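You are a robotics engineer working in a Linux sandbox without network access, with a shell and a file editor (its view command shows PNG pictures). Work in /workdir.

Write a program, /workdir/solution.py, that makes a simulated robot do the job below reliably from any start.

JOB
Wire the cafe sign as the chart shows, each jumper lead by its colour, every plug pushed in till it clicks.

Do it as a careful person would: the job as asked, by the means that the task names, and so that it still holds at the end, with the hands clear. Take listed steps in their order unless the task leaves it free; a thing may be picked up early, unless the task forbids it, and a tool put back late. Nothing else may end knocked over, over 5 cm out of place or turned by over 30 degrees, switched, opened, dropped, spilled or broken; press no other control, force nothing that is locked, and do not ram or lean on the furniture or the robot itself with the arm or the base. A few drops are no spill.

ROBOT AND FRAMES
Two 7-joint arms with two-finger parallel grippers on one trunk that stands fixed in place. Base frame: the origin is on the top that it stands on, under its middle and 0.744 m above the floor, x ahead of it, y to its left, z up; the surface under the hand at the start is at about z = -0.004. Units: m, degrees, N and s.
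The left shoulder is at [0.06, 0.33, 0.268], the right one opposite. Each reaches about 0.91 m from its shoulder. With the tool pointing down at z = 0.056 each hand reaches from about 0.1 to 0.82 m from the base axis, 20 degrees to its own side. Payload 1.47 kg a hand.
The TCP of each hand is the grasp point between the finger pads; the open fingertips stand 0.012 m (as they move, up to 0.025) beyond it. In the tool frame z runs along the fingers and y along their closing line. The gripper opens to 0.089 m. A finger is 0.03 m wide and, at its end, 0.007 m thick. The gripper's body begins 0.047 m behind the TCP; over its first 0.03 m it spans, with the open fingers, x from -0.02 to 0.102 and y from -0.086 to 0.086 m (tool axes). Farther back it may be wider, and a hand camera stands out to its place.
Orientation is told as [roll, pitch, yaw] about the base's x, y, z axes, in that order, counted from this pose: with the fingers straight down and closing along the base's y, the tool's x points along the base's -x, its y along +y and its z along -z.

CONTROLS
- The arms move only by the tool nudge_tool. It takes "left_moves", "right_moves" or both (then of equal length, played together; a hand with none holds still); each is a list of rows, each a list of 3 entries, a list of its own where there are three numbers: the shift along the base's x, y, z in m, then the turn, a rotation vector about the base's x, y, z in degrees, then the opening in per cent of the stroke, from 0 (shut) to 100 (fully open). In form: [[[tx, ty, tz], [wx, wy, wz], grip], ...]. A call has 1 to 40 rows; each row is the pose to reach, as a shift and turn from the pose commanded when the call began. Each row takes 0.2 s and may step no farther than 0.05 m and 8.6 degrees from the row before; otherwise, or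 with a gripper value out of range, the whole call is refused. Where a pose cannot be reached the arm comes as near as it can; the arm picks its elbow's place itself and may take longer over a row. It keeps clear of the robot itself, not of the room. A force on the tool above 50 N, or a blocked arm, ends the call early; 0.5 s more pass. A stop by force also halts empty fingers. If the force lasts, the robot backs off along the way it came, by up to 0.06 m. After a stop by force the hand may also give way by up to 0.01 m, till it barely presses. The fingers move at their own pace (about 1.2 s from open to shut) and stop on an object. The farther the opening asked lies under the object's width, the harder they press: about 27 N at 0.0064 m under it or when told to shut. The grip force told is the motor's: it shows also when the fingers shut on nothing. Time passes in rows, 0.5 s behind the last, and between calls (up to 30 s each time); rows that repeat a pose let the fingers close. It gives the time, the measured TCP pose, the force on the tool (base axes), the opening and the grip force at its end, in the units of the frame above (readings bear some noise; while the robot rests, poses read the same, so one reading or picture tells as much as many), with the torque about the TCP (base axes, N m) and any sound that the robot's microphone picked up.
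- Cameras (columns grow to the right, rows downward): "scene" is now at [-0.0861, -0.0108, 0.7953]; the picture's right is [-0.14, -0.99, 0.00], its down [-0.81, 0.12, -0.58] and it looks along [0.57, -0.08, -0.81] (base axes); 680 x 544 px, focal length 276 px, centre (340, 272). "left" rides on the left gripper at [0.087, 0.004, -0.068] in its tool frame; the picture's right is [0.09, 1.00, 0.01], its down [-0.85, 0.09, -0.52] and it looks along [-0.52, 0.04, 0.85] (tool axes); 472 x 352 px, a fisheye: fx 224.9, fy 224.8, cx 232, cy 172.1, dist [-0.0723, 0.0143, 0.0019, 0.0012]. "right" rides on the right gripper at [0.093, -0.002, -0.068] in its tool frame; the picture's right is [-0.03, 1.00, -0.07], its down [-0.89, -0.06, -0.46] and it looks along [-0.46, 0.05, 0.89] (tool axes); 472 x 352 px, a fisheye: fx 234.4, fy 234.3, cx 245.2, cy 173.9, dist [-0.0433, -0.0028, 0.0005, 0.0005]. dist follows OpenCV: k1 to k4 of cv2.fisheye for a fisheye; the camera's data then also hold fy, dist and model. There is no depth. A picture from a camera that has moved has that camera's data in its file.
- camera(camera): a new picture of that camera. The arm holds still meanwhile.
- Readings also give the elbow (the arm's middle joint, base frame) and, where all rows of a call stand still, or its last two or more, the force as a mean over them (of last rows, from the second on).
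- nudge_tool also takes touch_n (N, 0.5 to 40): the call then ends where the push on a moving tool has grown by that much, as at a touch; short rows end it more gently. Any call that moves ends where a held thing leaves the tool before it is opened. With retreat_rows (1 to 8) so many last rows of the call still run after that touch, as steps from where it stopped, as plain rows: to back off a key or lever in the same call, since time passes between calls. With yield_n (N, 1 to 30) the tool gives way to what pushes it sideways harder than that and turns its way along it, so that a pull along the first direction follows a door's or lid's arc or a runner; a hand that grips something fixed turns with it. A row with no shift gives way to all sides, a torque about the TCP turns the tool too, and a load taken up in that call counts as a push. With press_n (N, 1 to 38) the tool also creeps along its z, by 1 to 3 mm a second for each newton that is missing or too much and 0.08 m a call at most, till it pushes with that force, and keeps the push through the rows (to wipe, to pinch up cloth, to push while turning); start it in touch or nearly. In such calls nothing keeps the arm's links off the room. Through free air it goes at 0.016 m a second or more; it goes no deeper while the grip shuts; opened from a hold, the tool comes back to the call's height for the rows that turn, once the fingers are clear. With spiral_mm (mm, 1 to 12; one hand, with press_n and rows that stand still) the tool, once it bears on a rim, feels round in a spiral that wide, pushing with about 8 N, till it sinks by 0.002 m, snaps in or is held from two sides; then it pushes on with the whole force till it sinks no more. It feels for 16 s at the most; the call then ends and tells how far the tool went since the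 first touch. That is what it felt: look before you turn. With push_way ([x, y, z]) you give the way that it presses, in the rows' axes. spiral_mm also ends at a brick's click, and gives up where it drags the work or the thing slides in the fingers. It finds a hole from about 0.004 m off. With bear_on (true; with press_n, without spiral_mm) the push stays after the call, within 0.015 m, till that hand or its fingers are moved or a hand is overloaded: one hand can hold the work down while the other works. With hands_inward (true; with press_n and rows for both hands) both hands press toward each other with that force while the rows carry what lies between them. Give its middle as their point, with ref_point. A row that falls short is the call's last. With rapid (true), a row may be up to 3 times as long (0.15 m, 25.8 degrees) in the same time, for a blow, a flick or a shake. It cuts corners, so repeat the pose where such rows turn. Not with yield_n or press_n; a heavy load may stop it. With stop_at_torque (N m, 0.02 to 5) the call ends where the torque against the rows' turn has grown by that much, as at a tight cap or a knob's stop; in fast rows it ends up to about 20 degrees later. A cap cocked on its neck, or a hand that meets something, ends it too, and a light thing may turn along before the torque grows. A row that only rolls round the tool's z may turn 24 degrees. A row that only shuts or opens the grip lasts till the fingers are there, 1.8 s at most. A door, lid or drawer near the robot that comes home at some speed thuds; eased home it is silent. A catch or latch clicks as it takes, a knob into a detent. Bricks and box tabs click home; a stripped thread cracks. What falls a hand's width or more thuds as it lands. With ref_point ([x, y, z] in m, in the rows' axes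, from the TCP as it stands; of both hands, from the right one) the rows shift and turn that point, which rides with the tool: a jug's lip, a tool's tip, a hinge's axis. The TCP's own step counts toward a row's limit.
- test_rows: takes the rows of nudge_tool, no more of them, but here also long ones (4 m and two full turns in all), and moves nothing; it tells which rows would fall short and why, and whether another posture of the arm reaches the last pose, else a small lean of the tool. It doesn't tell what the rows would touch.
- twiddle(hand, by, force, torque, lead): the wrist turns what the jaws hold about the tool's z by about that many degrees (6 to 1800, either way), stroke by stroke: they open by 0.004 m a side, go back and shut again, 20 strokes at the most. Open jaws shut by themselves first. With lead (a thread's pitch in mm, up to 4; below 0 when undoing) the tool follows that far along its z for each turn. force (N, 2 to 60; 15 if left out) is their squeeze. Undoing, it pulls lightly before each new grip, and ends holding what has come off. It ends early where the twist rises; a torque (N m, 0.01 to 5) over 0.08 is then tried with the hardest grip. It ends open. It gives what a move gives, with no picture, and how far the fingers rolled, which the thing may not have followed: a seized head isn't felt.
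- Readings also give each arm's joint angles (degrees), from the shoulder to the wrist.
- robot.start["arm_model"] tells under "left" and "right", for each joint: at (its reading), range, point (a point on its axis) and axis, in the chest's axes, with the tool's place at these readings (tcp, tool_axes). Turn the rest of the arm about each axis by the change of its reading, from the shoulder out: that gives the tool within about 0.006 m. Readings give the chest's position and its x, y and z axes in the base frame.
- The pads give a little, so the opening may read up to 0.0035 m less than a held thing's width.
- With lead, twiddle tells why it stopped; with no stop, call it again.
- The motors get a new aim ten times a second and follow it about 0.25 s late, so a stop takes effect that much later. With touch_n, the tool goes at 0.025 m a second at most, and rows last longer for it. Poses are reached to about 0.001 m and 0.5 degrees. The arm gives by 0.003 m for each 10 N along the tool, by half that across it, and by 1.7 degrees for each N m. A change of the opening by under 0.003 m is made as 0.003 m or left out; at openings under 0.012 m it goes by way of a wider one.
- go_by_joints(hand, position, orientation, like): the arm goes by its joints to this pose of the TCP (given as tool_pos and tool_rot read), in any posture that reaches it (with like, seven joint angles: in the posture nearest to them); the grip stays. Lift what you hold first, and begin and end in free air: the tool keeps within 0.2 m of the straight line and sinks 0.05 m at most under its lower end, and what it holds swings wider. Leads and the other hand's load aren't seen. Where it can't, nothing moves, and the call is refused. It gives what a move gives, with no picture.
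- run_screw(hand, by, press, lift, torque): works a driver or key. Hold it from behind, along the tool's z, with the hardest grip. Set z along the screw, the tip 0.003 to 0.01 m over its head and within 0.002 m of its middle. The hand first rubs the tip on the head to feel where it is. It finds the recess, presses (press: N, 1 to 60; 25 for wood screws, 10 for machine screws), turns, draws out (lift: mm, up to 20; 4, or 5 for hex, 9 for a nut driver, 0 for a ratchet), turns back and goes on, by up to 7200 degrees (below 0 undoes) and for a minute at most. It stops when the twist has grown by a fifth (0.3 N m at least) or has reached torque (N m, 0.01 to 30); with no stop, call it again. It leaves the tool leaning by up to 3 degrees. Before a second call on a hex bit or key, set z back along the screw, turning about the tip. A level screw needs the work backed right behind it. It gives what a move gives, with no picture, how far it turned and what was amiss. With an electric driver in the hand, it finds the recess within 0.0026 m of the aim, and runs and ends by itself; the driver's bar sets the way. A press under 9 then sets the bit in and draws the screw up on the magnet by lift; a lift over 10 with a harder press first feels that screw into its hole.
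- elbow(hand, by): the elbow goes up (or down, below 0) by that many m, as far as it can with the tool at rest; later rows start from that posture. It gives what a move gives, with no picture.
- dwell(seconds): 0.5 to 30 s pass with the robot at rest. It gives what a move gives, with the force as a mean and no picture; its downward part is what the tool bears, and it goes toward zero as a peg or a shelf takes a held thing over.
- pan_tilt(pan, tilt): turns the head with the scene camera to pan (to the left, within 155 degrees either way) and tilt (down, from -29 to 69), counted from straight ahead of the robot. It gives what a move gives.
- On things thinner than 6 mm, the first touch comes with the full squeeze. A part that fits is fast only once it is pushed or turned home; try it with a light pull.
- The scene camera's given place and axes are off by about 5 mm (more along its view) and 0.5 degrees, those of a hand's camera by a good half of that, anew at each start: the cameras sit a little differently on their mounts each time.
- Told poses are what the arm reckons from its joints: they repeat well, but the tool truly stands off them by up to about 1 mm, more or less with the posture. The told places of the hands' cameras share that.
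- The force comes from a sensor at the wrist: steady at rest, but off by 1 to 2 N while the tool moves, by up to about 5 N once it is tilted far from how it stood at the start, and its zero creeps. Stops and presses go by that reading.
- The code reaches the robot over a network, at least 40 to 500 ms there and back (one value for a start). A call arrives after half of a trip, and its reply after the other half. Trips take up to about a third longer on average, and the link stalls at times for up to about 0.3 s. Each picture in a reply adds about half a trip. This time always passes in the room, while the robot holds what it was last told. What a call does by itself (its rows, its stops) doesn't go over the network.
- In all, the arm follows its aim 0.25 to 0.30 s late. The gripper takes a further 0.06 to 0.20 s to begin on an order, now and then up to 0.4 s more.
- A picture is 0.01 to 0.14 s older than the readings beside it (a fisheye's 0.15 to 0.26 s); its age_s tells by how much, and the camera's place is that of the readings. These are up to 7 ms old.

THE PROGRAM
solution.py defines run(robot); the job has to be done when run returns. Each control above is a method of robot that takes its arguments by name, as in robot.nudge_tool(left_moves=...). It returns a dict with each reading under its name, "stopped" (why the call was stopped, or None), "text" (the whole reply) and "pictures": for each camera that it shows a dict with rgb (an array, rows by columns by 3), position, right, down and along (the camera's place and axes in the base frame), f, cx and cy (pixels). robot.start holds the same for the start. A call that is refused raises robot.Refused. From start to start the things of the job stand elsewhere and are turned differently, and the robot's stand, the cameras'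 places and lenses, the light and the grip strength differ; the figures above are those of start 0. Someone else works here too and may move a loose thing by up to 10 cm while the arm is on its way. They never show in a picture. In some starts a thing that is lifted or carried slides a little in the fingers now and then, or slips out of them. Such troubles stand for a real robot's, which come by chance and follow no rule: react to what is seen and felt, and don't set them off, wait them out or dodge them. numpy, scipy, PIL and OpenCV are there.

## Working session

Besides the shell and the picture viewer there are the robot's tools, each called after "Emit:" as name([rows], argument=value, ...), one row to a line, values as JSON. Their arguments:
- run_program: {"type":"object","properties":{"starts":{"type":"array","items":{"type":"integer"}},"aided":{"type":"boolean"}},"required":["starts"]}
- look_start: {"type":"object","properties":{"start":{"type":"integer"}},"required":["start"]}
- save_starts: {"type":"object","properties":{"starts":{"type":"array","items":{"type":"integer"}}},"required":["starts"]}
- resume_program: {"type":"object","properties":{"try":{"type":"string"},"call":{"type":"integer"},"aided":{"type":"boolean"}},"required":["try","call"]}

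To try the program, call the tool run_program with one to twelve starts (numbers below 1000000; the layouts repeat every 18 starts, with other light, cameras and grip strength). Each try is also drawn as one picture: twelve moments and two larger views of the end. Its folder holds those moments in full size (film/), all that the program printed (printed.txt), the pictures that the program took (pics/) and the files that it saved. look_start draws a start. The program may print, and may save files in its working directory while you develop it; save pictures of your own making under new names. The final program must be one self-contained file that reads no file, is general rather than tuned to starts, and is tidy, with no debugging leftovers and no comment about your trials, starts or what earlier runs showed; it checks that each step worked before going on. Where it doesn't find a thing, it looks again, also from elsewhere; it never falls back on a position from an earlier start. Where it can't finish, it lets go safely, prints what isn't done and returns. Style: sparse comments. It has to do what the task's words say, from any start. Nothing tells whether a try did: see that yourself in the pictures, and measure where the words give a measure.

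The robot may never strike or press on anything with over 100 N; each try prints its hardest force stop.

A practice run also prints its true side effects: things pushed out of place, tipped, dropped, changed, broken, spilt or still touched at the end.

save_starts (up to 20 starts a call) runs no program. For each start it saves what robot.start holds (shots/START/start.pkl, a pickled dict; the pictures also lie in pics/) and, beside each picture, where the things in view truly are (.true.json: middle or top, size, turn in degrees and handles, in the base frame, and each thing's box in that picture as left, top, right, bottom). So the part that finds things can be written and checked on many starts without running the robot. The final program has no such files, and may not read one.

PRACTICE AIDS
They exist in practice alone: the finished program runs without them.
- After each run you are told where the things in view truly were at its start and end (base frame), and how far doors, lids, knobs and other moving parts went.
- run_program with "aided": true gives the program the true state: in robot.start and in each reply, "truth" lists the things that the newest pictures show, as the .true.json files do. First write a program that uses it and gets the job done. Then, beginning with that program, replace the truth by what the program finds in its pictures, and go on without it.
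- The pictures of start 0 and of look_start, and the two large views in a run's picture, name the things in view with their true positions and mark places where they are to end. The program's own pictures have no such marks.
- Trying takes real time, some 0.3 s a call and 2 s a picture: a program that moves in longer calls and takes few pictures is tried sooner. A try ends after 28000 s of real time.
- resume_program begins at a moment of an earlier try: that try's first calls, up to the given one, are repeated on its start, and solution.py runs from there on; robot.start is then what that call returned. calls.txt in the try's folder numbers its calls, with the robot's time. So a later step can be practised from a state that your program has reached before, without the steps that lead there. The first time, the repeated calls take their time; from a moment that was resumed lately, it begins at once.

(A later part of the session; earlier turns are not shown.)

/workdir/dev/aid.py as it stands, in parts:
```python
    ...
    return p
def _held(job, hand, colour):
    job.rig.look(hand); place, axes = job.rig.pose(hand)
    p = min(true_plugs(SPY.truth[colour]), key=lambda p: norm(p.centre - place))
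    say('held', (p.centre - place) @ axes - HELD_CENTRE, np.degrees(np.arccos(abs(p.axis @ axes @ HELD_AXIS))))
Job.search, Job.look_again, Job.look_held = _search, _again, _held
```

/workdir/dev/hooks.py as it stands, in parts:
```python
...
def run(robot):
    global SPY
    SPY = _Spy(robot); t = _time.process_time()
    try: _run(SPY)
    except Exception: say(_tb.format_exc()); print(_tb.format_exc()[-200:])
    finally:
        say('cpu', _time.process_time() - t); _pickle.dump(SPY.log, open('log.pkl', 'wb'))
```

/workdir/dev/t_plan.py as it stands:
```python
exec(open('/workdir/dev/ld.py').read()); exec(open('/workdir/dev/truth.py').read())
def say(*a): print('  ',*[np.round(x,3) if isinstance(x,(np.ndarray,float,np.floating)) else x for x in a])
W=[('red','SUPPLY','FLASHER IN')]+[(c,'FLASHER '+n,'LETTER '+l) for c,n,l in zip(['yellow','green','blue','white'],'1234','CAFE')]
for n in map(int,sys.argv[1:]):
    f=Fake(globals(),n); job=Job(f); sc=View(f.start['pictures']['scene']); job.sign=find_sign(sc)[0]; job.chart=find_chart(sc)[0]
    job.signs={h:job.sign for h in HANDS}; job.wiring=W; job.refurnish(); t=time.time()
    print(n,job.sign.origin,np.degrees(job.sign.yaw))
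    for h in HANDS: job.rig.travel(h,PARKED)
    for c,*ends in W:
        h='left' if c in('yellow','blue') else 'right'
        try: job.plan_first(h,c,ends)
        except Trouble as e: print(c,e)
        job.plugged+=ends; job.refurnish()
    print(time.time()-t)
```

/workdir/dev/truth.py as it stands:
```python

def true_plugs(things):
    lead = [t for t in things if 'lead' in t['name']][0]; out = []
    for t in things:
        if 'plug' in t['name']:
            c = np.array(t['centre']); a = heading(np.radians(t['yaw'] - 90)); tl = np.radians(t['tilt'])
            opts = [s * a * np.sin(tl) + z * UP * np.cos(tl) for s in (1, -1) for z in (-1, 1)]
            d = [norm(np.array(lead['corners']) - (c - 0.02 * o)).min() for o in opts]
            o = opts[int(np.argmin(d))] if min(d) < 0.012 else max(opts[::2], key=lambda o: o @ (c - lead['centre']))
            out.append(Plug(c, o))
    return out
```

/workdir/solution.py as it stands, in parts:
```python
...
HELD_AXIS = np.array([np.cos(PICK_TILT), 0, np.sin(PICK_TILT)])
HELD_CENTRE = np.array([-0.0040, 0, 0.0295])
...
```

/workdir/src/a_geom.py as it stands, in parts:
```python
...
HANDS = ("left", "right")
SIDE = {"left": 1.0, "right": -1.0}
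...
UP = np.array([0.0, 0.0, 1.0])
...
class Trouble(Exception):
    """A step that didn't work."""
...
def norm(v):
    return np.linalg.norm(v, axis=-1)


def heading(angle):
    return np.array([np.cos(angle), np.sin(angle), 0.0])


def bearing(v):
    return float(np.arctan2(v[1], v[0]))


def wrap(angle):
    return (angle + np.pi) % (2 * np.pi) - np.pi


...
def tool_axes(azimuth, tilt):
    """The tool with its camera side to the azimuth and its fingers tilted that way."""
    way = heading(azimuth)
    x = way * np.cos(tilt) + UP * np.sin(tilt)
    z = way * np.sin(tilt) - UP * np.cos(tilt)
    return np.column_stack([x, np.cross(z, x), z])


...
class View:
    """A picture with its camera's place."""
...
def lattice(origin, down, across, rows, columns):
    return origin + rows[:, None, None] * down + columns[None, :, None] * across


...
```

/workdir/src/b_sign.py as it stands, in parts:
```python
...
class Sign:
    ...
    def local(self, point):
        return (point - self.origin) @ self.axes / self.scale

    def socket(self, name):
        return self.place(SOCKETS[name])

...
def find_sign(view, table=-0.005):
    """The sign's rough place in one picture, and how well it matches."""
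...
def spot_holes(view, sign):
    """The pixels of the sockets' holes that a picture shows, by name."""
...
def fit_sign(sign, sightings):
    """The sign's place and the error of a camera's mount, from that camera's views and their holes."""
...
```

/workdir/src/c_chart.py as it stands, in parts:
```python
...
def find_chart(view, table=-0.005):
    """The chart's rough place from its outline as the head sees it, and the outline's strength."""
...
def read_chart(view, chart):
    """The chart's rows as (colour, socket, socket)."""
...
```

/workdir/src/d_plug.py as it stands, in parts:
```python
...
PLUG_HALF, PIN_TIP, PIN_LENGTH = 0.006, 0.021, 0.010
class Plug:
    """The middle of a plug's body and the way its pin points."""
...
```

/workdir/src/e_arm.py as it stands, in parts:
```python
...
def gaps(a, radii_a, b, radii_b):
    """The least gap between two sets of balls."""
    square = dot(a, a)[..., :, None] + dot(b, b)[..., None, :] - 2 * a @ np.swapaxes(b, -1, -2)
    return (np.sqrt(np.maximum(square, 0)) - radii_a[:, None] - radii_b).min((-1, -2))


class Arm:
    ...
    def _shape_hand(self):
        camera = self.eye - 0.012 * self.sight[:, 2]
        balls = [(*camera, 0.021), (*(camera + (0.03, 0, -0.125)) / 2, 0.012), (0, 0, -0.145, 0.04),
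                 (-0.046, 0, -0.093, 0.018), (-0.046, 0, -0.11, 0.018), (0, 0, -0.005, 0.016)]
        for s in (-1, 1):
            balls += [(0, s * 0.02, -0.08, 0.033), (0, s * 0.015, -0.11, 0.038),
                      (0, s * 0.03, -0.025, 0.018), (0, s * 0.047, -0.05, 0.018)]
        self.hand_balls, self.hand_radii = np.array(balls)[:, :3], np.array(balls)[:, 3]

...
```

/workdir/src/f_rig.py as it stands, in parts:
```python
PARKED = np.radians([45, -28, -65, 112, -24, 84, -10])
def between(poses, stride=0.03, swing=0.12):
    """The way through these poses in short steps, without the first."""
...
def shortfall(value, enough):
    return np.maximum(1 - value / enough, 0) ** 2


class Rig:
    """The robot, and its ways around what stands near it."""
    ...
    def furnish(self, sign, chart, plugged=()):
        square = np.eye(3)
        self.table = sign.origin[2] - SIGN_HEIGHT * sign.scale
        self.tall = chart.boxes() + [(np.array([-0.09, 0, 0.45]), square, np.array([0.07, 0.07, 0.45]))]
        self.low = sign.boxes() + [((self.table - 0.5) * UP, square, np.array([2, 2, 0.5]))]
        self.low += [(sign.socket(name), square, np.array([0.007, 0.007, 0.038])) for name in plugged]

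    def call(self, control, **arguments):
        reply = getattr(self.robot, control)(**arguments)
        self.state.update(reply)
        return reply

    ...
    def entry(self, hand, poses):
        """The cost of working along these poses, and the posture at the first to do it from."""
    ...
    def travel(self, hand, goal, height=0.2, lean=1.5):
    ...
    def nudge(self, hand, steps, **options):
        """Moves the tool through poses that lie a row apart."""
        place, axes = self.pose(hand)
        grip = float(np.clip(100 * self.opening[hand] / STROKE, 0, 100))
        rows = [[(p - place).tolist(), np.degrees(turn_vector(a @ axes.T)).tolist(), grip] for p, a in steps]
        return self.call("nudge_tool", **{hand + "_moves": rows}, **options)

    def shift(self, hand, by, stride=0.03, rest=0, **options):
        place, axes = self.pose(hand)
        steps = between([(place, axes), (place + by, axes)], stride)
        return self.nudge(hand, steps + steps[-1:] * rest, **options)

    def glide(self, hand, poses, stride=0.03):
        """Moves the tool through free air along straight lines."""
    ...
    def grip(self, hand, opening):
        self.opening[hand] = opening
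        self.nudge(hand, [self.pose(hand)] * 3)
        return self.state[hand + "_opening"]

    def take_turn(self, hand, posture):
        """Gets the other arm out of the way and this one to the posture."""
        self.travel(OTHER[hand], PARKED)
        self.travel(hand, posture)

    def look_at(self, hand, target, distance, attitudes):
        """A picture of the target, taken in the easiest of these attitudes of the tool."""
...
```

```bash
cd /workdir && cat > src/g_job.py <<'E'


# ---------------------------------------------------------------- holding and plugging

OPEN = 0.027
HOME_HEIGHT, HOP_HEIGHT, CARRY_HEIGHT = 0.012, 0.085, 0.29
LEANS = np.radians(range(-180, 180, 15))


def stop(centre, azimuth, tilt):
    """A point on a way: the place of the held plug's middle, and the tool's attitude."""
    return np.array([*centre, azimuth, tilt])


class Hold:
    """A plug's seat between the fingertips; slant is the tool's tilt when the plug is level."""

    def __init__(self, slant):
        self.slant, self.upright = slant, slant - np.pi / 2
        self.axis = np.array([np.cos(slant), 0, np.sin(slant)])
        back = np.array([np.sin(slant), 0, -np.cos(slant)])
        self.centre = np.array([-0.015, 0, 0.0245]) + 0.005 * back + (0.03 * np.cos(slant) - 0.0085) * self.axis

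    def pose(self, point):
        axes = tool_axes(*point[3:])
        return point[:3] - axes @ self.centre, axes

    def poses(self, stops):
        points = [stops[0]]
        for a, b in zip(stops, stops[1:]):
            points += list(np.linspace(a, b, int(norm(b[3:] - a[3:]) / 0.22) + 2)[1:])
        return [self.pose(point) for point in points]

    def stop_at(self, plug, above=0.0):
        return stop(plug.centre + above * UP, bearing(plug.axis), self.slant + np.arcsin(plug.axis[2]))

    def tip(self, pose):
        return pose[0] + pose[1] @ (self.centre + PIN_TIP * self.axis)


class Funnel:
    """Where a socket's funnel-shaped mouth probably is, given the places at which the pin stuck."""

    def __init__(self, hole, lean):
        steps = np.arange(-30, 31) * 0.0003
        self.places = lattice(hole, heading(lean), heading(lean + np.pi / 2), steps, steps)
        self.levels = hole[2] + steps
        spread = 1 + (steps[:, None] / 0.0016) ** 2 + (steps / 0.001) ** 2
        self.odds = spread[..., None] ** -2.2 * (1 + (steps / 0.0012) ** 2) ** -1.5

    def stuck_at(self, tip):
        off = norm((self.places - tip)[..., :2])[..., None]
        due = self.levels - 0.8 * np.maximum(0.003 - off, 0)
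        self.odds *= (np.exp(-0.5 * ((tip[2] - due) / 0.0003) ** 2) + 0.002) * np.where(off < 0.0008, 0.1, 1)

    def aim(self):
        chance = ndimage.gaussian_filter(self.odds.sum(-1), 2)
        x, y, _ = self.places[np.unravel_index(chance.argmax(), chance.shape)]
        return np.array([x, y, self.levels[self.odds.sum((0, 1)).argmax()]])


def push_down(rig, hand, gap):
    """Pushes down, giving way sideways, till a click or till nothing sinks; then takes the load off.

    Gives whether it clicked and the tool's pose at the deepest."""
    rest, start = rig.force(hand), rig.pose(hand)[0]
    asked, drift = -(gap + 0.003) * UP, np.zeros(3)
    reply = rig.shift(hand, asked, 0.001, rest=2)
    level, load = np.inf, 0
    for _ in range(45):
        force, height = rig.force(hand) - rest, rig.pose(hand)[0][2]
        if height < level - 0.00025:
            level, load = height, max(force[2], 2)
        if reply.get("heard") or force[2] > min(1.2 * load + 6, 42) or height < start[2] - gap - 0.016:
            break
        aside = force * (1, 1, 0)
        drift += 0.00004 * aside
        step = 0.00025 * aside + (norm(aside) < 3) * (drift - 0.0018 * UP)
        reply, asked = rig.shift(hand, step, rest=2), asked + step
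    deepest = rig.pose(hand)
    say('push', reply.get("heard"), 'load', load, 'force', force)
    rig.shift(hand, deepest[0] - start - asked, 0.004, rest=2)
    return bool(reply.get("heard")), deepest


# ---------------------------------------------------------------- the job

class Job:
    def __init__(self, robot):
        self.rig = Rig(robot)
        self.sign = self.chart = None
        self.signs, self.wiring, self.plugged = {}, [], []

    def refurnish(self, more=()):
        self.rig.furnish(self.sign, self.chart, [*self.plugged, *more])

    def survey(self):
        rig = self.rig
        scene = View(rig.state["pictures"]["scene"])
        self.sign, _ = find_sign(scene)
        self.chart, _ = find_chart(scene)
        self.refurnish()
        for hand in HANDS:
            rig.grip(hand, OPEN)
            side, yaw = SIDE[hand], np.degrees(self.sign.yaw)
            sightings = []
            for v, distance, azimuth, tilt in ((-0.07, 0.27, 180, 0), (0.12, 0.27, 180, 0), (0, 0.3, -90, 40),
                                               (0, 0.2, 0, 20), (0.02, 0.27, 90, -20)):
                view = rig.look_at(hand, self.sign.place((0.02, side * v, 0)), distance,
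                                   [(yaw + side * azimuth + d, tilt) for d in (-20, 0, 20)])
                holes = spot_holes(view, self.sign)
                if holes:
                    sightings.append((view, holes))
            self.sign, rig.mount[hand], sag = fit_sign(self.sign, sightings)
            say('sign', hand, self.sign.origin, self.sign.yaw, self.sign.scale, rig.mount[hand], sag, [len(h) for _, h in sightings])
            self.signs[hand] = self.sign
            self.refurnish()
        view = rig.look_at("right", self.chart.place(0, 0.18), 0.28,
                           [(np.degrees(self.chart.yaw) + d, tilt) for d in (-10, 0, 10) for tilt in (-30, -38)])
        self.wiring = read_chart(view, self.chart)
        say(self.wiring)

    # ------------------------------------------------------------ planning

    def high(self, point, height):
        return np.array([point[0], point[1], self.sign.origin[2] + height])

    def plug_stops(self, hold, name, lean):
        hole = self.sign.socket(name)
        home = hole + HOME_HEIGHT * UP
        back = home - 0.07 * tool_axes(lean, hold.upright)[:, 2]
        return [stop(point, lean, hold.upright) for point in (hole + HOP_HEIGHT * UP, home, back, back + 0.07 * UP)]

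    def landing_stops(self, hold, spot, lean):
        """A way on which the hanging plug touches down at the spot and lies over."""
        stops = []
        for back, height, hang, tilt in ((-0.025, CARRY_HEIGHT, 0.06, 0), (-0.02, 0.225, 0.06, 0.2),
                                         (0.04, 0.185, 0.04, 0.5), (0.11, 0.14, 0.015, 0.8)):
            place = spot.centre - back * spot.axis + hang * heading(lean)
            stops.append(stop(self.high(place, height), lean, tilt * hold.upright))
        return stops

    def cost_at(self, hand, hold, point):
        """How awkward a stop is for the arm, and how near it brings the hand to the wired leads."""
        arm, (place, axes) = self.rig.arms[hand], hold.pose(point)
        cost = self.rig.entry(hand, [(place, axes)])[0]
        for _, a, b in self.wiring:
            if a in self.plugged and b in self.plugged:
                arch = np.linspace(self.sign.socket(a), self.sign.socket(b), 8) + 0.035 * UP
                cost += shortfall(max(gaps(place + arm.hand_balls @ axes.T, arm.hand_radii, arch, np.zeros(8)), 0), 0.05)
        return cost

    def lean_costs(self, hand, hold, name):
        return np.array([self.cost_at(hand, hold, self.plug_stops(hold, name, lean)[1]) for lean in LEANS])

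    def landing_spots(self, anchor, target):
        """Places on the letters where a lead's free plug may wait, each with the cost of going on from there."""
        hold = Hold(np.radians(48))
        later = {hand: self.lean_costs(hand, hold, target).min() for hand in HANDS}
        spots = []
        for azimuth in np.radians(range(0, 360, 3)):
            spot = Plug(self.sign.socket(anchor) + LANDING_REACH * heading(azimuth) + PLUG_HALF * UP, heading(azimuth))
            u, v, _ = self.sign.local(spot.centre)
            if -0.112 < u < -0.06 and abs(v) < 0.145:
                stops = [hold.stop_at(spot) + stop(np.zeros(3), d, 0) for d in (-0.3, -0.1, 0.1, 0.3)]
                cost = min(later[hand] + np.mean([min(self.cost_at(hand, hold, point), 4) for point in stops]) for hand in HANDS)
                spots.append((cost + 2 * shortfall(0.167 - abs(v), 0.06) + 2 * shortfall(u + 0.129, 0.05), spot))
        return sorted(spots, key=lambda option: option[0])

    def plan_first(self, hand, hold, ends):
        """The socket for a lead's first plug, the stops to it and the posture to set out from."""
        options = []
        for first, second in (ends, ends[::-1]):
            now = self.lean_costs(hand, hold, first)
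            self.refurnish([first])
            for after, spot in self.landing_spots(first, second):
                under = 3 * shortfall(abs(wrap(LEANS - bearing(spot.axis))), 2.4)
                options += [(cost + after, first, lean, spot) for cost, lean in zip(now + under, LEANS)]
            self.refurnish()
        for cost, name, lean, spot in sorted(options, key=lambda option: option[0])[:80]:
            stops = self.landing_stops(hold, spot, lean) + self.plug_stops(hold, name, lean)
            strain, posture = self.rig.entry(hand, hold.poses(stops))
            if np.isfinite(cost + strain):
                say('plan', hand, name, 'lean', np.degrees(lean), 'spot', self.sign.local(spot.centre), np.degrees(bearing(spot.axis)), cost, strain)
                return name, stops, posture
        raise Trouble("no way to a socket")

    def plan_second(self, plug, name):
        """The hand and hold for a lead's second plug, its stops to the plug and on to the socket, and its posture."""
        options, azimuth = [], bearing(plug.axis)
        for hand, slant in itertools.product(HANDS, (52, 47, 42)):
            hold = Hold(np.radians(slant))
            cost = self.cost_at(hand, hold, hold.stop_at(plug))
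            if np.isfinite(cost):
                options += [(cost + more + 0.15 * abs(wrap(lean - azimuth)), hand, hold, azimuth + wrap(lean - azimuth))
                            for more, lean in zip(self.lean_costs(hand, hold, name), LEANS) if np.isfinite(more)]
        for cost, hand, hold, lean in sorted(options, key=lambda option: option[0]):
            at = hold.stop_at(plug)
            picking = [stop(self.high(plug.centre, 0.16), azimuth, at[4] / 2), hold.stop_at(plug, 0.07), at]
            plugging = [stop(self.high(plug.centre - 0.03 * plug.axis, HOP_HEIGHT), *at[3:]), *self.plug_stops(hold, name, lean)]
            strain, posture = self.rig.entry(hand, hold.poses(picking + plugging))
            if np.isfinite(strain):
                say('plan2', hand, name, 'slant', np.degrees(hold.slant), 'az', np.degrees(azimuth), 'lean', np.degrees(lean), cost, strain)
                return hand, hold, picking, plugging, posture
        raise Trouble("no way to the plug")

    # ------------------------------------------------------------ handling

    def pick(self, hand, hold, colour, plug, stops):
        """Grips the plug, and gives the hold that came of it."""
        rig = self.rig
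        rig.glide(hand, hold.poses([*stops[:-1], hold.stop_at(plug, 0.025)]))
        plug = self.look_again(hand, colour, plug)
        for _ in range(2):
            rig.glide(hand, [hold.pose(hold.stop_at(plug, 0.014))])
        rig.nudge(hand, between([rig.pose(hand), hold.pose(hold.stop_at(plug))], 0.002), touch_n=4)
        if not 0.0105 < rig.grip(hand, 0) < 0.0165:
            raise Trouble("the fingers missed the plug")
        place, axes = rig.pose(hand)
        hold = Hold(np.arctan2(plug.axis @ axes[:, 2], plug.axis @ axes[:, 0]))
        hold.centre = (plug.centre - place) @ axes * (1, 0, 1)
        self.look_held(hand, hold, colour)
        return hold

    def aim(self, hand, hold, target, axes):
        for _ in range(4):
            self.rig.nudge(hand, [(target - hold.tip((0, axes)), axes)] * 3)
            if norm((hold.tip(self.rig.pose(hand)) - target)[:2]) < 0.0005:
                break

    def plug_in(self, hand, hold, colour, name, stops):
        rig, lean = self.rig, stops[-1][3]
        hole = self.signs[hand].socket(name)
        rig.glide(hand, hold.poses([*stops[:-3], stop(hole + 0.04 * UP, lean, hold.upright)]), 0.015)
        self.look_held(hand, hold, colour)
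        funnel, swerve = Funnel(hole, lean), np.zeros(3)
        for _ in range(10):
            self.aim(hand, hold, funnel.aim() - swerve + 0.0025 * UP, tool_axes(lean, hold.upright))
            above = hold.tip(rig.pose(hand))
            clicked, deepest = push_down(rig, hand, 0.0025)
            tip = hold.tip(deepest)
            say('peck', name, clicked, (1000 * (funnel.aim() - hole)).round(1), (1000 * (above - hole)).round(1), (1000 * (tip - hole)).round(1))
            if clicked or tip[2] < funnel.aim()[2] - 0.0045:
                break
            funnel.stuck_at(tip)
            swerve = (swerve + (tip - above) * (1, 1, 0)) / 2
            rig.shift(hand, 0.005 * UP)
        rig.grip(hand, OPEN)
        rig.glide(hand, hold.poses(stops[-2:]))
        if not clicked:
            raise Trouble("no click")
        self.plugged.append(name)
        self.refurnish()

    def first_plug(self, colour, ends):
        rig, hold = self.rig, Hold(np.radians(52))
        plugs = self.search(colour)
        top = self.high(np.mean([plug.centre for plug in plugs], 0), CARRY_HEIGHT)
        options = []
        for plug, hand in itertools.product(plugs, HANDS):
            stops = [stop(top, bearing(plug.axis), 0), hold.stop_at(plug, 0.07), hold.stop_at(plug)]
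            cost, posture = rig.entry(hand, hold.poses(stops))
            options.append((cost + plug.crowding, hand, plug, stops, posture))
        cost, hand, plug, picking, posture = min(options, key=lambda option: option[0])
        say('pick', colour, hand, plug.centre, np.degrees(bearing(plug.axis)), [round(float(o[0]), 2) for o in options])
        if not np.isfinite(cost):
            raise Trouble("no way to the plug")
        rig.take_turn(hand, posture)
        name, plugging, posture = self.plan_first(hand, hold, ends)
        hold = self.pick(hand, hold, colour, plug, picking)
        rig.glide(hand, hold.poses(picking[-2::-1]))
        rig.travel(hand, posture, 0.33, 0.7)
        rig.call("dwell", seconds=3)
        self.plug_in(hand, hold, colour, name, plugging)

    def second_plug(self, colour, name):
        plug, = self.search(colour)
        hand, hold, picking, plugging, posture = self.plan_second(plug, name)
        self.rig.take_turn(hand, posture)
        hold = self.pick(hand, hold, colour, plug, picking)
        self.plug_in(hand, hold, colour, name, plugging)

    def work(self):
        self.survey()
        for colour, *ends in self.wiring:
            self.first_plug(colour, ends)
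            self.second_plug(colour, [name for name in ends if name not in self.plugged][0])
        for hand in HANDS:
            self.rig.travel(hand, PARKED)


LANDING_REACH = 0.2


def run(robot):
    Job(robot).work()
E
sed -i 's/0.007, 0.007, 0.038/0.006, 0.006, 0.031/' src/f_rig.py
sed -i 's/(\*camera, 0.021)/(*camera, 0.019)/' src/e_arm.py
sed -i "s/; print(_tb.format_exc()\[-200:\])/; print(_tb.format_exc()[-70:])/" dev/hooks.py
sed -i 's/job.plan_first(h,c,ends)/job.plan_first(h,Hold(np.radians(52)),ends)/' dev/t_plan.py
python3 - <<'E'
s=open('/workdir/dev/aid.py').read()
s=s.replace("def _held(job, hand, colour)","def _held(job, hand, hold, colour)").replace("say('held', (p.centre - place) @ axes - HELD_CENTRE, np.degrees(np.arccos(abs(p.axis @ axes @ HELD_AXIS))))","say('held', (1000 * ((p.centre - place) @ axes - hold.centre)).round(1), np.degrees(np.arccos(min(1, abs(p.axis @ axes @ hold.axis)))).round(1), job.rig.state[hand + '_opening'], job.rig.state[hand + '_grasp_force'])")
open('/workdir/dev/aid.py','w').write(s)
E
./build.sh dev/truth.py dev/aid.py dev/hooks.py; python3 dev/t_plan.py 0 9
```

```text
1061 solution.py
0 [ 0.519  -0.048   0.0425] 0.0
   plan right SUPPLY lean -90.0 spot [-0.071  0.022  0.006] 126.0 0.61 0.511
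   plan left FLASHER 1 lean 90.0 spot [-0.097 -0.124  0.006] -147.0 1.358 0.719
   plan right LETTER A lean -165.0 spot [-0.102  0.144  0.006] 111.0 2.642 1.848
   plan left FLASHER 3 lean 75.0 spot [-0.112 -0.019  0.006] -156.0 3.039 0.416
   plan right LETTER E lean 135.0 spot [-0.111 -0.053  0.006] -114.0 2.895 0.721
6.155227184295654
9 [0.4513 0.1048 0.0425] 9.0
   plan right FLASHER IN lean -75.0 spot [-0.071  0.081  0.006] 144.0 0.686 0.569
   plan left LETTER C lean -120.0 spot [-0.061  0.068  0.006] 108.0 0.702 0.479
   plan right LETTER A lean -105.0 spot [-0.102  0.144  0.006] 120.0 2.881 2.875
   plan left FLASHER 3 lean 75.0 spot [-0.112 -0.019  0.006] -147.0 2.127 0.219
   plan right FLASHER 4 lean 165.0 spot [-0.102  0.     0.006] -141.0 3.914 1.012
6.747217893600464
```

Emit:
run_program(starts=[0,9,14], aided=true)

```text
start 0: the program ran to its end; ended at 159 s after 109 calls; force stops 0; side effects: jumper red a is still touched; picture: runs/013_start0/film.png
truly, at the start (base frame, m): red jumper lead middle [0.431, -0.412, 0.003]; red jumper plug middle [0.553, -0.383, 0.007], turned 114.0 degrees; red jumper plug middle [0.343, -0.374, 0.007], turned 13.0 degrees; yellow jumper lead middle [0.513, 0.329, 0.003]; yellow jumper plug middle [0.635, 0.301, 0.007], turned 74.0 degrees; yellow jumper plug middle [0.4, 0.375, 0.007], turned 62.0 degrees; green jumper lead middle [0.442, -0.482, 0.003]; green jumper plug middle [0.561, -0.504, 0.007], turned 71.0 degrees; green jumper plug middle [0.32, -0.467, 0.007], turned 74.0 degrees; blue jumper lead middle [0.481, 0.236, 0.003]; blue jumper plug middle [0.602, 0.267, 0.007], turned 104.0 degrees; blue jumper plug middle [0.36, 0.229, 0.007], turned 83.0 degrees; white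 jumper lead middle [0.42, -0.32, 0.003]; white jumper plug middle [0.547, -0.337, 0.007], turned 74.0 degrees; white jumper plug middle [0.299, -0.311, 0.007], turned 105.0 degrees; black parts tray middle [0.434, -0.399, 0.003], turned 87.0 degrees
truly, at the end (base frame, m): red jumper lead middle [0.489, -0.134, 0.071]; red jumper plug middle [0.413, -0.052, 0.051], turned -132.0 degrees; red jumper plug middle [0.555, -0.184, 0.056], turned -165.0 degrees; yellow jumper lead middle [0.513, 0.329, 0.003]; yellow jumper plug middle [0.635, 0.301, 0.007], turned 74.0 degrees; yellow jumper plug middle [0.4, 0.375, 0.007], turned 62.0 degrees; green jumper lead middle [0.442, -0.482, 0.003]; green jumper plug middle [0.561, -0.504, 0.007], turned 71.0 degrees; green jumper plug middle [0.32, -0.467, 0.007], turned 74.0 degrees; blue jumper lead middle [0.481, 0.236, 0.003]; blue jumper plug middle [0.602, 0.267, 0.007], turned 104.0 degrees; blue jumper plug middle [0.36, 0.229, 0.007], turned 83.0 degrees; white jumper lead middle [0.42, -0.32, 0.003]; white jumper plug middle [0.547, -0.337, 0.007], turned 74.0 degrees; white jumper plug middle [0.299, -0.311, 0.007], turned 105.0 degrees; cafe sign board middle [0.506, -0.046, 0.019], turned 91.0 degrees
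ers missed the plug")
<run_path>.Trouble: the fingers missed the plug

start 9: the program ran to its end; ended at 452 s after 249 calls; force stops 0; side effects: jumper green a is still touched; picture: runs/013_start9/film.png
truly, at the start (base frame, m): red jumper lead middle [0.476, -0.279, 0.004]; red jumper plug middle [0.59, -0.242, 0.007], turned 82.0 degrees; red jumper plug middle [0.362, -0.33, 0.007], turned 106.0 degrees; yellow jumper lead middle [0.352, 0.499, 0.004]; yellow jumper plug middle [0.476, 0.497, 0.007], turned 102.0 degrees; yellow jumper plug middle [0.225, 0.475, 0.007], turned 113.0 degrees; green jumper lead middle [0.476, -0.314, 0.005]; green jumper plug middle [0.594, -0.359, 0.007], turned 81.0 degrees; green jumper plug middle [0.35, -0.297, 0.007], turned 101.0 degrees; blue jumper lead middle [0.362, 0.395, 0.004]; blue jumper plug middle [0.485, 0.411, 0.007], turned 108.0 degrees; blue jumper plug middle [0.245, 0.416, 0.007], turned 68.0 degrees; white jumper lead middle [0.453, -0.202, 0.004]; white jumper plug middle [0.577, -0.166, 0.008], turned 96.0 degrees; white jumper plug middle [0.336, -0.19, 0.007], turned 83.0 degrees; wiring chart middle [0.203, 0.038, 0.13], turned 99.0 degrees
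truly, at the end (base frame, m): red jumper lead middle [0.511, 0.028, 0.118]; red jumper plug middle [0.511, -0.03, 0.056], turned 29.0 degrees; red jumper plug middle [0.523, 0.054, 0.057], turned 59.0 degrees; yellow jumper lead middle [0.473, 0.045, 0.105]; yellow jumper plug middle [0.517, 0.098, 0.056], turned 60.0 degrees; yellow jumper plug middle [0.433, -0.031, 0.056], turned 151.0 degrees; green jumper lead middle [0.481, 0.056, 0.089]; green jumper plug middle [0.387, 0.008, 0.05], turned -86.0 degrees; green jumper plug middle [0.511, 0.136, 0.057], turned 60.0 degrees; blue jumper lead middle [0.362, 0.395, 0.004]; blue jumper plug middle [0.485, 0.411, 0.007], turned 108.0 degrees; blue jumper plug middle [0.245, 0.416, 0.007], turned 68.0 degrees; white jumper lead middle [0.453, -0.202, 0.004]; white jumper plug middle [0.577, -0.166, 0.008], turned 96.0 degrees; white jumper plug middle [0.336, -0.19, 0.007], turned 83.0 degrees; cafe sign board middle [0.443, 0.102, 0.02], turned 98.0 degrees
ers missed the plug")
<run_path>.Trouble: the fingers missed the plug

start 14: the program ran to its end; ended at 644 s after 413 calls; force stops 0; side effects: none; picture: runs/013_start14/film.png
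truly, at the start (base frame, m): red jumper lead middle [0.47, -0.418, 0.007]; red jumper plug middle [0.588, -0.374, 0.009], turned 138.0 degrees; red jumper plug middle [0.348, -0.4, 0.009], turned 71.0 degrees; yellow jumper lead middle [0.408, 0.327, 0.005]; yellow jumper plug middle [0.508, 0.403, 0.009], turned 131.0 degrees; yellow jumper plug middle [0.301, 0.316, 0.009], turned 67.0 degrees; green jumper lead middle [0.473, -0.425, 0.005]; green jumper plug middle [0.583, -0.441, 0.009], turned 65.0 degrees; green jumper plug middle [0.354, -0.437, 0.009], turned 92.0 degrees; blue jumper lead middle [0.407, 0.284, 0.005]; blue jumper plug middle [0.511, 0.264, 0.009], turned 33.0 degrees; blue jumper plug middle [0.286, 0.253, 0.009], turned 104.0 degrees; white jumper lead middle [0.461, -0.334, 0.005]; white jumper plug middle [0.585, -0.302, 0.009], turned 105.0 degrees; white jumper plug middle [0.341, -0.336, 0.009], turned 78.0 degrees; cafe sign board middle [0.476, 0.011, 0.022], turned 96.0 degrees
truly, at the end (base frame, m): red jumper lead middle [0.542, -0.056, 0.099]; red jumper plug middle [0.54, -0.125, 0.058], turned -58.0 degrees; red jumper plug middle [0.556, -0.041, 0.059], turned -163.0 degrees; yellow jumper lead middle [0.517, -0.074, 0.11]; yellow jumper plug middle [0.551, 0.005, 0.059], turned -135.0 degrees; yellow jumper plug middle [0.461, -0.125, 0.06], turned 119.0 degrees; green jumper lead middle [0.507, 0.003, 0.116]; green jumper plug middle [0.547, 0.044, 0.059], turned 104.0 degrees; green jumper plug middle [0.451, -0.037, 0.06], turned 106.0 degrees; blue jumper lead middle [0.48, 0.067, 0.117]; blue jumper plug middle [0.441, 0.052, 0.059], turned -105.0 degrees; blue jumper plug middle [0.542, 0.083, 0.06], turned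 -16.0 degrees; white jumper lead middle [0.503, 0.136, 0.089]; white jumper plug middle [0.538, 0.122, 0.059], turned -135.0 degrees; white jumper plug middle [0.432, 0.14, 0.06], turned 60.0 degrees; black parts tray middle [0.479, -0.36, 0.006], turned 93.0 degrees
```

```bash
cd /workdir; for d in runs/013*; do echo $d; grep "^#" $d/trace.txt | grep -v "^# sign\|^# push\|^# \[" | sed 's/, /,/g' | cut -c3-170; done
```

```text
runs/013_start0
found [([0.553,-0.383,0.007],[0.043,-0.34,-0.036],24,0.0),([0.343,-0.374,0.007],[-0.168,-0.329,-0.036],103,-0.02)]
pick red right [0.343,-0.374,0.007] 103.0 [inf,0.7,inf,0.29]
plan right SUPPLY lean -75.0 spot [-0.0784,0.0178,0.006] 129.0 0.6993 0.4195
held [0.0,-0.4,0.0] 0.0 0.0124 26.9
held [-0.6,-0.3,0.1] 1.4 0.0124 26.9
peck SUPPLY True [0.0,0.0,0.0] [-0.2,0.1,2.4] [-0.4,-0.3,-7.7]
found [([0.412,-0.052,0.051],[-0.096,-0.006,0.009],135,-0.17)]
plan2 right FLASHER IN slant 52.0 az 135.0 lean 150.0 0.7163 0.3593
Traceback (most recent call last):
cpu 7.9524
runs/013_start14
found [([0.588,-0.374,0.009],[0.066,-0.386,-0.037],48,-0.02),([0.348,-0.4,0.009],[-0.169,-0.385,-0.037],161,-0.0)]
pick red right [0.348,-0.4,0.009] 161.0 [inf,0.45,inf,0.36]
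plan right FLASHER IN lean -75.0 spot [-0.0799,0.0635,0.0058] 147.0 0.829 0.4812
held [-0.2,-1.1,-0.3] 0.2 0.0127 27.8
held [1.0,0.9,1.3] 0.9 0.0127 28.0
peck FLASHER IN True [0.0,0.0,0.0] [0.1,0.1,2.5] [0.3,0.4,-7.3]
found [([0.399,0.076,0.052],[-0.069,0.07,0.005],-180,-0.0)]
plan2 left SUPPLY slant 47.0 az -180.0 lean -150.0 0.9323 0.9372
held [0.0,-0.2,0.0] 0.1 0.0127 27.8
held [-0.4,-0.6,-0.5] 0.1 0.0127 28.1
peck SUPPLY True [0.0,0.0,0.0] [-0.4,-0.2,2.6] [0.5,1.0,-9.3]
found [([0.508,0.403,0.009],[0.072,0.375,-0.037],41,-0.0),([0.301,0.316,0.009],[-0.138,0.313,-0.037],157,-0.0)]
pick yellow left [0.301,0.316,0.009] 157.0 [0.33,inf,0.15,inf]
plan left LETTER C lean -150.0 spot [-0.0695,0.0612,0.0058] 108.0 1.2874 0.3754
held [-0.2,-0.1,-0.3] 0.1 0.0127 27.9
held [-1.1,-0.2,-0.6] 0.0 0.0127 28.2
peck LETTER C True [0.0,0.0,0.0] [-0.0,-0.1,2.5] [0.7,0.5,-8.2]
found [([0.429,0.05,0.052],[-0.043,0.042,0.005],132,-0.0)]
plan2 right FLASHER 1 slant 52.0 az 132.0 lean 135.0 0.9353 0.4572
held [0.4,-0.7,0.5] 1.1 0.0127 27.9
held [1.3,0.1,0.1] 1.1 0.0127 28.0
peck FLASHER 1 True [0.0,0.0,0.0] [0.6,-0.4,1.7] [1.0,-0.8,-8.4]
found [([0.585,-0.442,0.009],[0.056,-0.451,-0.037],-23,-0.0),([0.353,-0.437,0.009],[-0.168,-0.421,-0.037],-179,-0.0)]
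pick green right [0.353,-0.437,0.009] -179.0 [inf,0.22,inf,0.11]
plan right LETTER A lean -165.0 spot [-0.0892,0.1425,0.0058] 114.0 1.9838 2.1475
held [0.0,-1.2,0.0] 0.2 0.0127 28.0
held [1.1,-0.7,0.8] 0.1 0.0127 27.9
peck LETTER A True [0.0,0.0,0.0] [-0.4,-0.6,3.1] [0.1,-0.1,-6.8]
found [([0.406,0.101,0.052],[-0.059,0.094,0.005],158,-0.0)]
plan2 left FLASHER 2 slant 42.0 az 158.0 lean 105.0 0.9606 2.5641
held [0.7,-0.3,-0.7] 47.3 0.0127 28.7
held [0.5,-0.3,0.2] 2.1 0.0127 27.9
peck FLASHER 2 True [0.0,0.0,0.0] [-0.3,0.1,3.2] [0.5,-0.2,-8.1]
found [([0.512,0.263,0.009],[0.061,0.239,-0.037],-52,-0.0),([0.283,0.252,0.009],[-0.162,0.253,-0.037],-168,-0.0)]
pick blue left [0.283,0.252,0.009] -168.0 [0.42,inf,0.35,inf]
plan left FLASHER 3 lean 75.0 spot [-0.1075,-0.0163,0.0058] -150.0 1.9845 0.4431
held [-0.1,0.4,-0.2] 0.2 0.0127 27.8
held [0.5,-0.3,-0.2] 1.2 0.0127 27.8
peck FLASHER 3 True [0.0,0.0,0.0] [-0.1,-0.2,2.7] [-0.0,0.3,-7.9]
found [([0.381,-0.015,0.052],[-0.096,-0.016,0.005],163,-0.0)]
plan2 right LETTER F slant 47.0 az 163.0 lean 165.0 1.7043 0.4181
held [0.0,-0.1,0.0] 1.4 0.0127 27.4
held [2.5,-0.6,0.2] 1.1 0.0127 27.4
peck LETTER F True [0.0,0.0,0.0] [-0.4,-0.3,1.9] [1.1,-0.7,-8.1]
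found [([0.585,-0.302,0.009],[0.071,-0.316,-0.037],15,-0.0),([0.341,-0.336,0.009],[-0.169,-0.322,-0.037],168,-0.0)]
pick white right [0.341,-0.336,0.009] 168.0 [inf,0.41,inf,0.1]
plan right LETTER E lean 150.0 spot [-0.1008,-0.0519,0.0058] -105.0 2.7117 0.4124
held [-0.1,-1.1,-0.2] 0.3 0.0127 28.0
held [1.2,-0.2,2.0] 1.0 0.0127 27.7
peck LETTER E True [0.0,0.0,0.0] [-0.0,-0.3,2.8] [-0.2,0.1,-7.0]
found [([0.384,-0.059,0.056],[-0.098,-0.059,0.009],-127,-0.36)]
plan2 left FLASHER 4 slant 42.0 az -127.0 lean -225.0 0.8694 0.5017
held [0.0,-0.2,0.0] 0.4 0.0127 28.1
held [0.7,-0.1,0.1] 1.4 0.0127 27.8
peck FLASHER 4 True [0.0,0.0,0.0] [-0.4,0.4,2.3] [0.7,0.0,-8.4]
cpu 18.4641
runs/013_start9
found [([0.59,-0.242,0.007],[0.094,-0.36,-0.037],-8,-0.0),([0.362,-0.33,0.007],[-0.143,-0.414,-0.037],-164,-0.0)]
pick red right [0.59,-0.242,0.007] -8.0 [inf,0.19,inf,0.4]
plan right SUPPLY lean -60.0 spot [-0.0635,0.0257,0.006] 132.0 0.6195 0.7704
held [0.0,0.4,0.0] 0.4 0.0127 27.2
held [0.2,0.4,1.0] 0.1 0.0127 27.0
peck SUPPLY True [0.0,0.0,0.0] [0.1,-0.3,2.5] [-0.2,0.2,-8.9]
found [([0.351,0.105,0.05],[-0.091,0.016,0.006],133,-0.0)]
plan2 right FLASHER IN slant 52.0 az 133.0 lean 150.0 0.7487 0.4059
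held [0.5,-0.0,0.6] 0.4 0.0125 26.5
held [0.5,-0.1,1.0] 0.3 0.0125 26.9
peck FLASHER IN True [0.0,0.0,0.0] [-0.1,0.0,2.7] [0.1,0.5,-8.0]
found [([0.476,0.497,0.007],[0.087,0.384,-0.037],12,-0.0),([0.225,0.475,0.007],[-0.163,0.398,-0.037],-157,-0.0)]
pick yellow left [0.225,0.475,0.007] -157.0 [0.45,inf,0.08,inf]
plan left LETTER C lean -120.0 spot [-0.0637,0.0664,0.006] 108.0 1.2553 0.4784
held [0.0,0.0,0.0] 0.2 0.0125 26.4
held [0.0,0.5,-0.0] 1.0 0.0125 26.6
peck LETTER C True [0.0,0.0,0.0] [0.1,-0.2,2.8] [0.9,-0.0,-9.5]
found [([0.403,0.148,0.05],[-0.034,0.051,0.006],145,-0.0)]
plan2 left FLASHER 1 slant 42.0 az 145.0 lean 60.0 1.058 1.6825
held [0.0,-0.1,0.0] 2.1 0.0125 27.0
held [-0.4,0.7,0.0] 1.0 0.0125 26.7
peck FLASHER 1 True [0.0,0.0,0.0] [0.4,0.1,2.8] [0.4,0.5,-8.7]
found [([0.597,-0.359,0.007],[0.084,-0.476,-0.037],-10,-0.0),([0.36,-0.271,0.007],[-0.136,-0.355,-0.037],178,-0.0)]
pick green right [0.36,-0.271,0.007] 178.0 [inf,0.22,inf,0.12]
plan right FLASHER 2 lean 150.0 spot [-0.1,-0.0781,0.006] -141.0 2.9462 0.7452
held [-0.0,-0.8,-0.0] 0.1 0.0125 26.9
held [0.9,-0.5,0.5] 0.3 0.0125 27.1
peck FLASHER 2 True [0.0,0.0,0.0] [-0.4,0.0,2.4] [0.2,0.1,-7.5]
found [([0.387,0.009,0.05],[-0.07,-0.084,0.006],-172,-0.26)]
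plan2 left LETTER A slant 52.0 az -172.0 lean -225.0 3.4755 1.3953
Traceback (most recent call last):
cpu 13.2594
```

```bash
cd /workdir && ls && wc -l src/*.py dev/*.py && cat src/a_geom.py src/d_plug.py
```

```text
__pycache__
build.sh
dev
pics
runs
shots
solution.py
src
start0
tmp
  131 src/a_geom.py
  121 src/b_sign.py
   93 src/c_chart.py
   12 src/d_plug.py
  164 src/e_arm.py
  169 src/f_rig.py
  296 src/g_job.py
   21 dev/aid.py
   34 dev/base.py
   37 dev/cam.py
   13 dev/e1.py
   31 dev/e2.py
   27 dev/e3.py
   15 dev/e4.py
   16 dev/e5.py
   19 dev/e6.py
   22 dev/fake.py
   43 dev/hooks.py
   18 dev/kin0.py
    9 dev/ld.py
    6 dev/resume.py
   18 dev/t_coarse.py
   14 dev/t_cost.py
   22 dev/t_ik.py
   14 dev/t_plan.py
   15 dev/t_survey.py
   11 dev/truth.py
 1391 total
"""Wires the cafe sign with its jumper leads, as the chart shows."""
import itertools

import cv2
import numpy as np
from PIL import Image, ImageDraw, ImageFont
from scipy import ndimage
from scipy.optimize import least_squares, linear_sum_assignment, minimize
from scipy.spatial.transform import Rotation

HANDS = ("left", "right")
SIDE = {"left": 1.0, "right": -1.0}
OTHER = {"left": "right", "right": "left"}
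UP = np.array([0.0, 0.0, 1.0])
TOOL_DOWN = np.diag([-1.0, 1.0, -1.0])
STROKE = 0.0888
COLOURS = {"red": (0.85, 0.16, 0.13), "yellow": (0.95, 0.8, 0.1), "green": (0.15, 0.62, 0.27),
           "blue": (0.14, 0.32, 0.85), "white": (1.0, 1.0, 1.0)}


class Trouble(Exception):
    """A step that didn't work."""


# ---------------------------------------------------------------- geometry

def unit(v):
    v = np.asarray(v, float)
    return v / (np.linalg.norm(v, axis=-1, keepdims=True) + 1e-12)


def norm(v):
    return np.linalg.norm(v, axis=-1)


def heading(angle):
    return np.array([np.cos(angle), np.sin(angle), 0.0])


def bearing(v):
    return float(np.arctan2(v[1], v[0]))


def wrap(angle):
    return (angle + np.pi) % (2 * np.pi) - np.pi


def turn(vector):
    return Rotation.from_rotvec(vector).as_matrix()


def turn_vector(matrix):
    return Rotation.from_matrix(matrix).as_rotvec()


def tool_axes(azimuth, tilt):
    """The tool with its camera side to the azimuth and its fingers tilted that way."""
    way = heading(azimuth)
    x = way * np.cos(tilt) + UP * np.sin(tilt)
    z = way * np.sin(tilt) - UP * np.cos(tilt)
    return np.column_stack([x, np.cross(z, x), z])


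def box_distance(points, box):
    centre, axes, half = box
    out = np.abs((points - centre) @ axes) - half
    return norm(np.maximum(out, 0)) + np.minimum(out.max(-1), 0)


class View:
    """A picture with its camera's place."""

    def __init__(self, picture):
        self.rgb = np.asarray(picture["rgb"], np.float32)
        self.eye = np.array(picture["position"], float)
        axes = np.column_stack([picture[k] for k in ("right", "down", "along")])
        self.axes = Rotation.from_matrix(axes).as_matrix()
        self.told = (self.eye, self.axes)
        self.focal = np.array([picture["f"], picture.get("fy", picture["f"])], float)
        self.centre = np.array([picture["cx"], picture["cy"]], float)
        self.dist = picture.get("dist")

    def remount(self, error):
        eye, axes = self.told
        self.eye = eye + axes @ error[:3]
        self.axes = axes @ turn(error[3:])
        return self

    def _stretch(self, angle):
        k, a = self.dist, angle * angle
        return 1 + a * (k[0] + a * (k[1] + a * (k[2] + a * k[3])))

    def pixel(self, points):
        c = (np.asarray(points, float) - self.eye) @ self.axes
        if self.dist is None:
            scale = 1 / np.maximum(c[..., 2], 1e-3)
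        else:
            off = np.hypot(c[..., 0], c[..., 1]) + 1e-12
            angle = np.minimum(np.arctan2(off, c[..., 2]), 1.5)
            scale = angle * self._stretch(angle) / off
        return self.centre + self.focal * c[..., :2] * scale[..., None]

    def ray(self, pixels):
        xy = (np.asarray(pixels, float) - self.centre) / self.focal
        off = norm(xy)[..., None] + 1e-12
        angle = np.arctan(off)
        if self.dist is not None:
            for _ in range(12):
                angle = np.minimum(off / self._stretch(angle), 1.5)
        return np.concatenate([np.sin(angle) * xy / off, np.cos(angle)], -1) @ self.axes.T

    def sees(self, points, margin=2):
        uv = self.pixel(points)
        size = np.array(self.rgb.shape[1::-1])
        ahead = unit(np.asarray(points) - self.eye) @ self.axes[:, 2] > 0.54
        return ahead & np.all((uv >= margin) & (uv < size - 1 - margin), -1)

    def sample(self, points, image=None):
        """The image's values at a 2-D array of points."""
        uv = self.pixel(points).astype(np.float32)
        image = self.rgb if image is None else image
        return cv2.remap(image, uv[..., 0], uv[..., 1], cv2.INTER_LINEAR)


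def lattice(origin, down, across, rows, columns):
    return origin + rows[:, None, None] * down + columns[None, :, None] * across


def blur(image, sigma):
    return cv2.GaussianBlur(image, (0, 0), sigma)



# ---------------------------------------------------------------- the plugs

PLUG_HALF, PIN_TIP, PIN_LENGTH = 0.006, 0.021, 0.010


class Plug:
    """The middle of a plug's body and the way its pin points."""

    def __init__(self, centre, axis, crowding=0.0):
        self.centre, self.axis, self.crowding = np.array(centre, float), unit(axis), crowding
```

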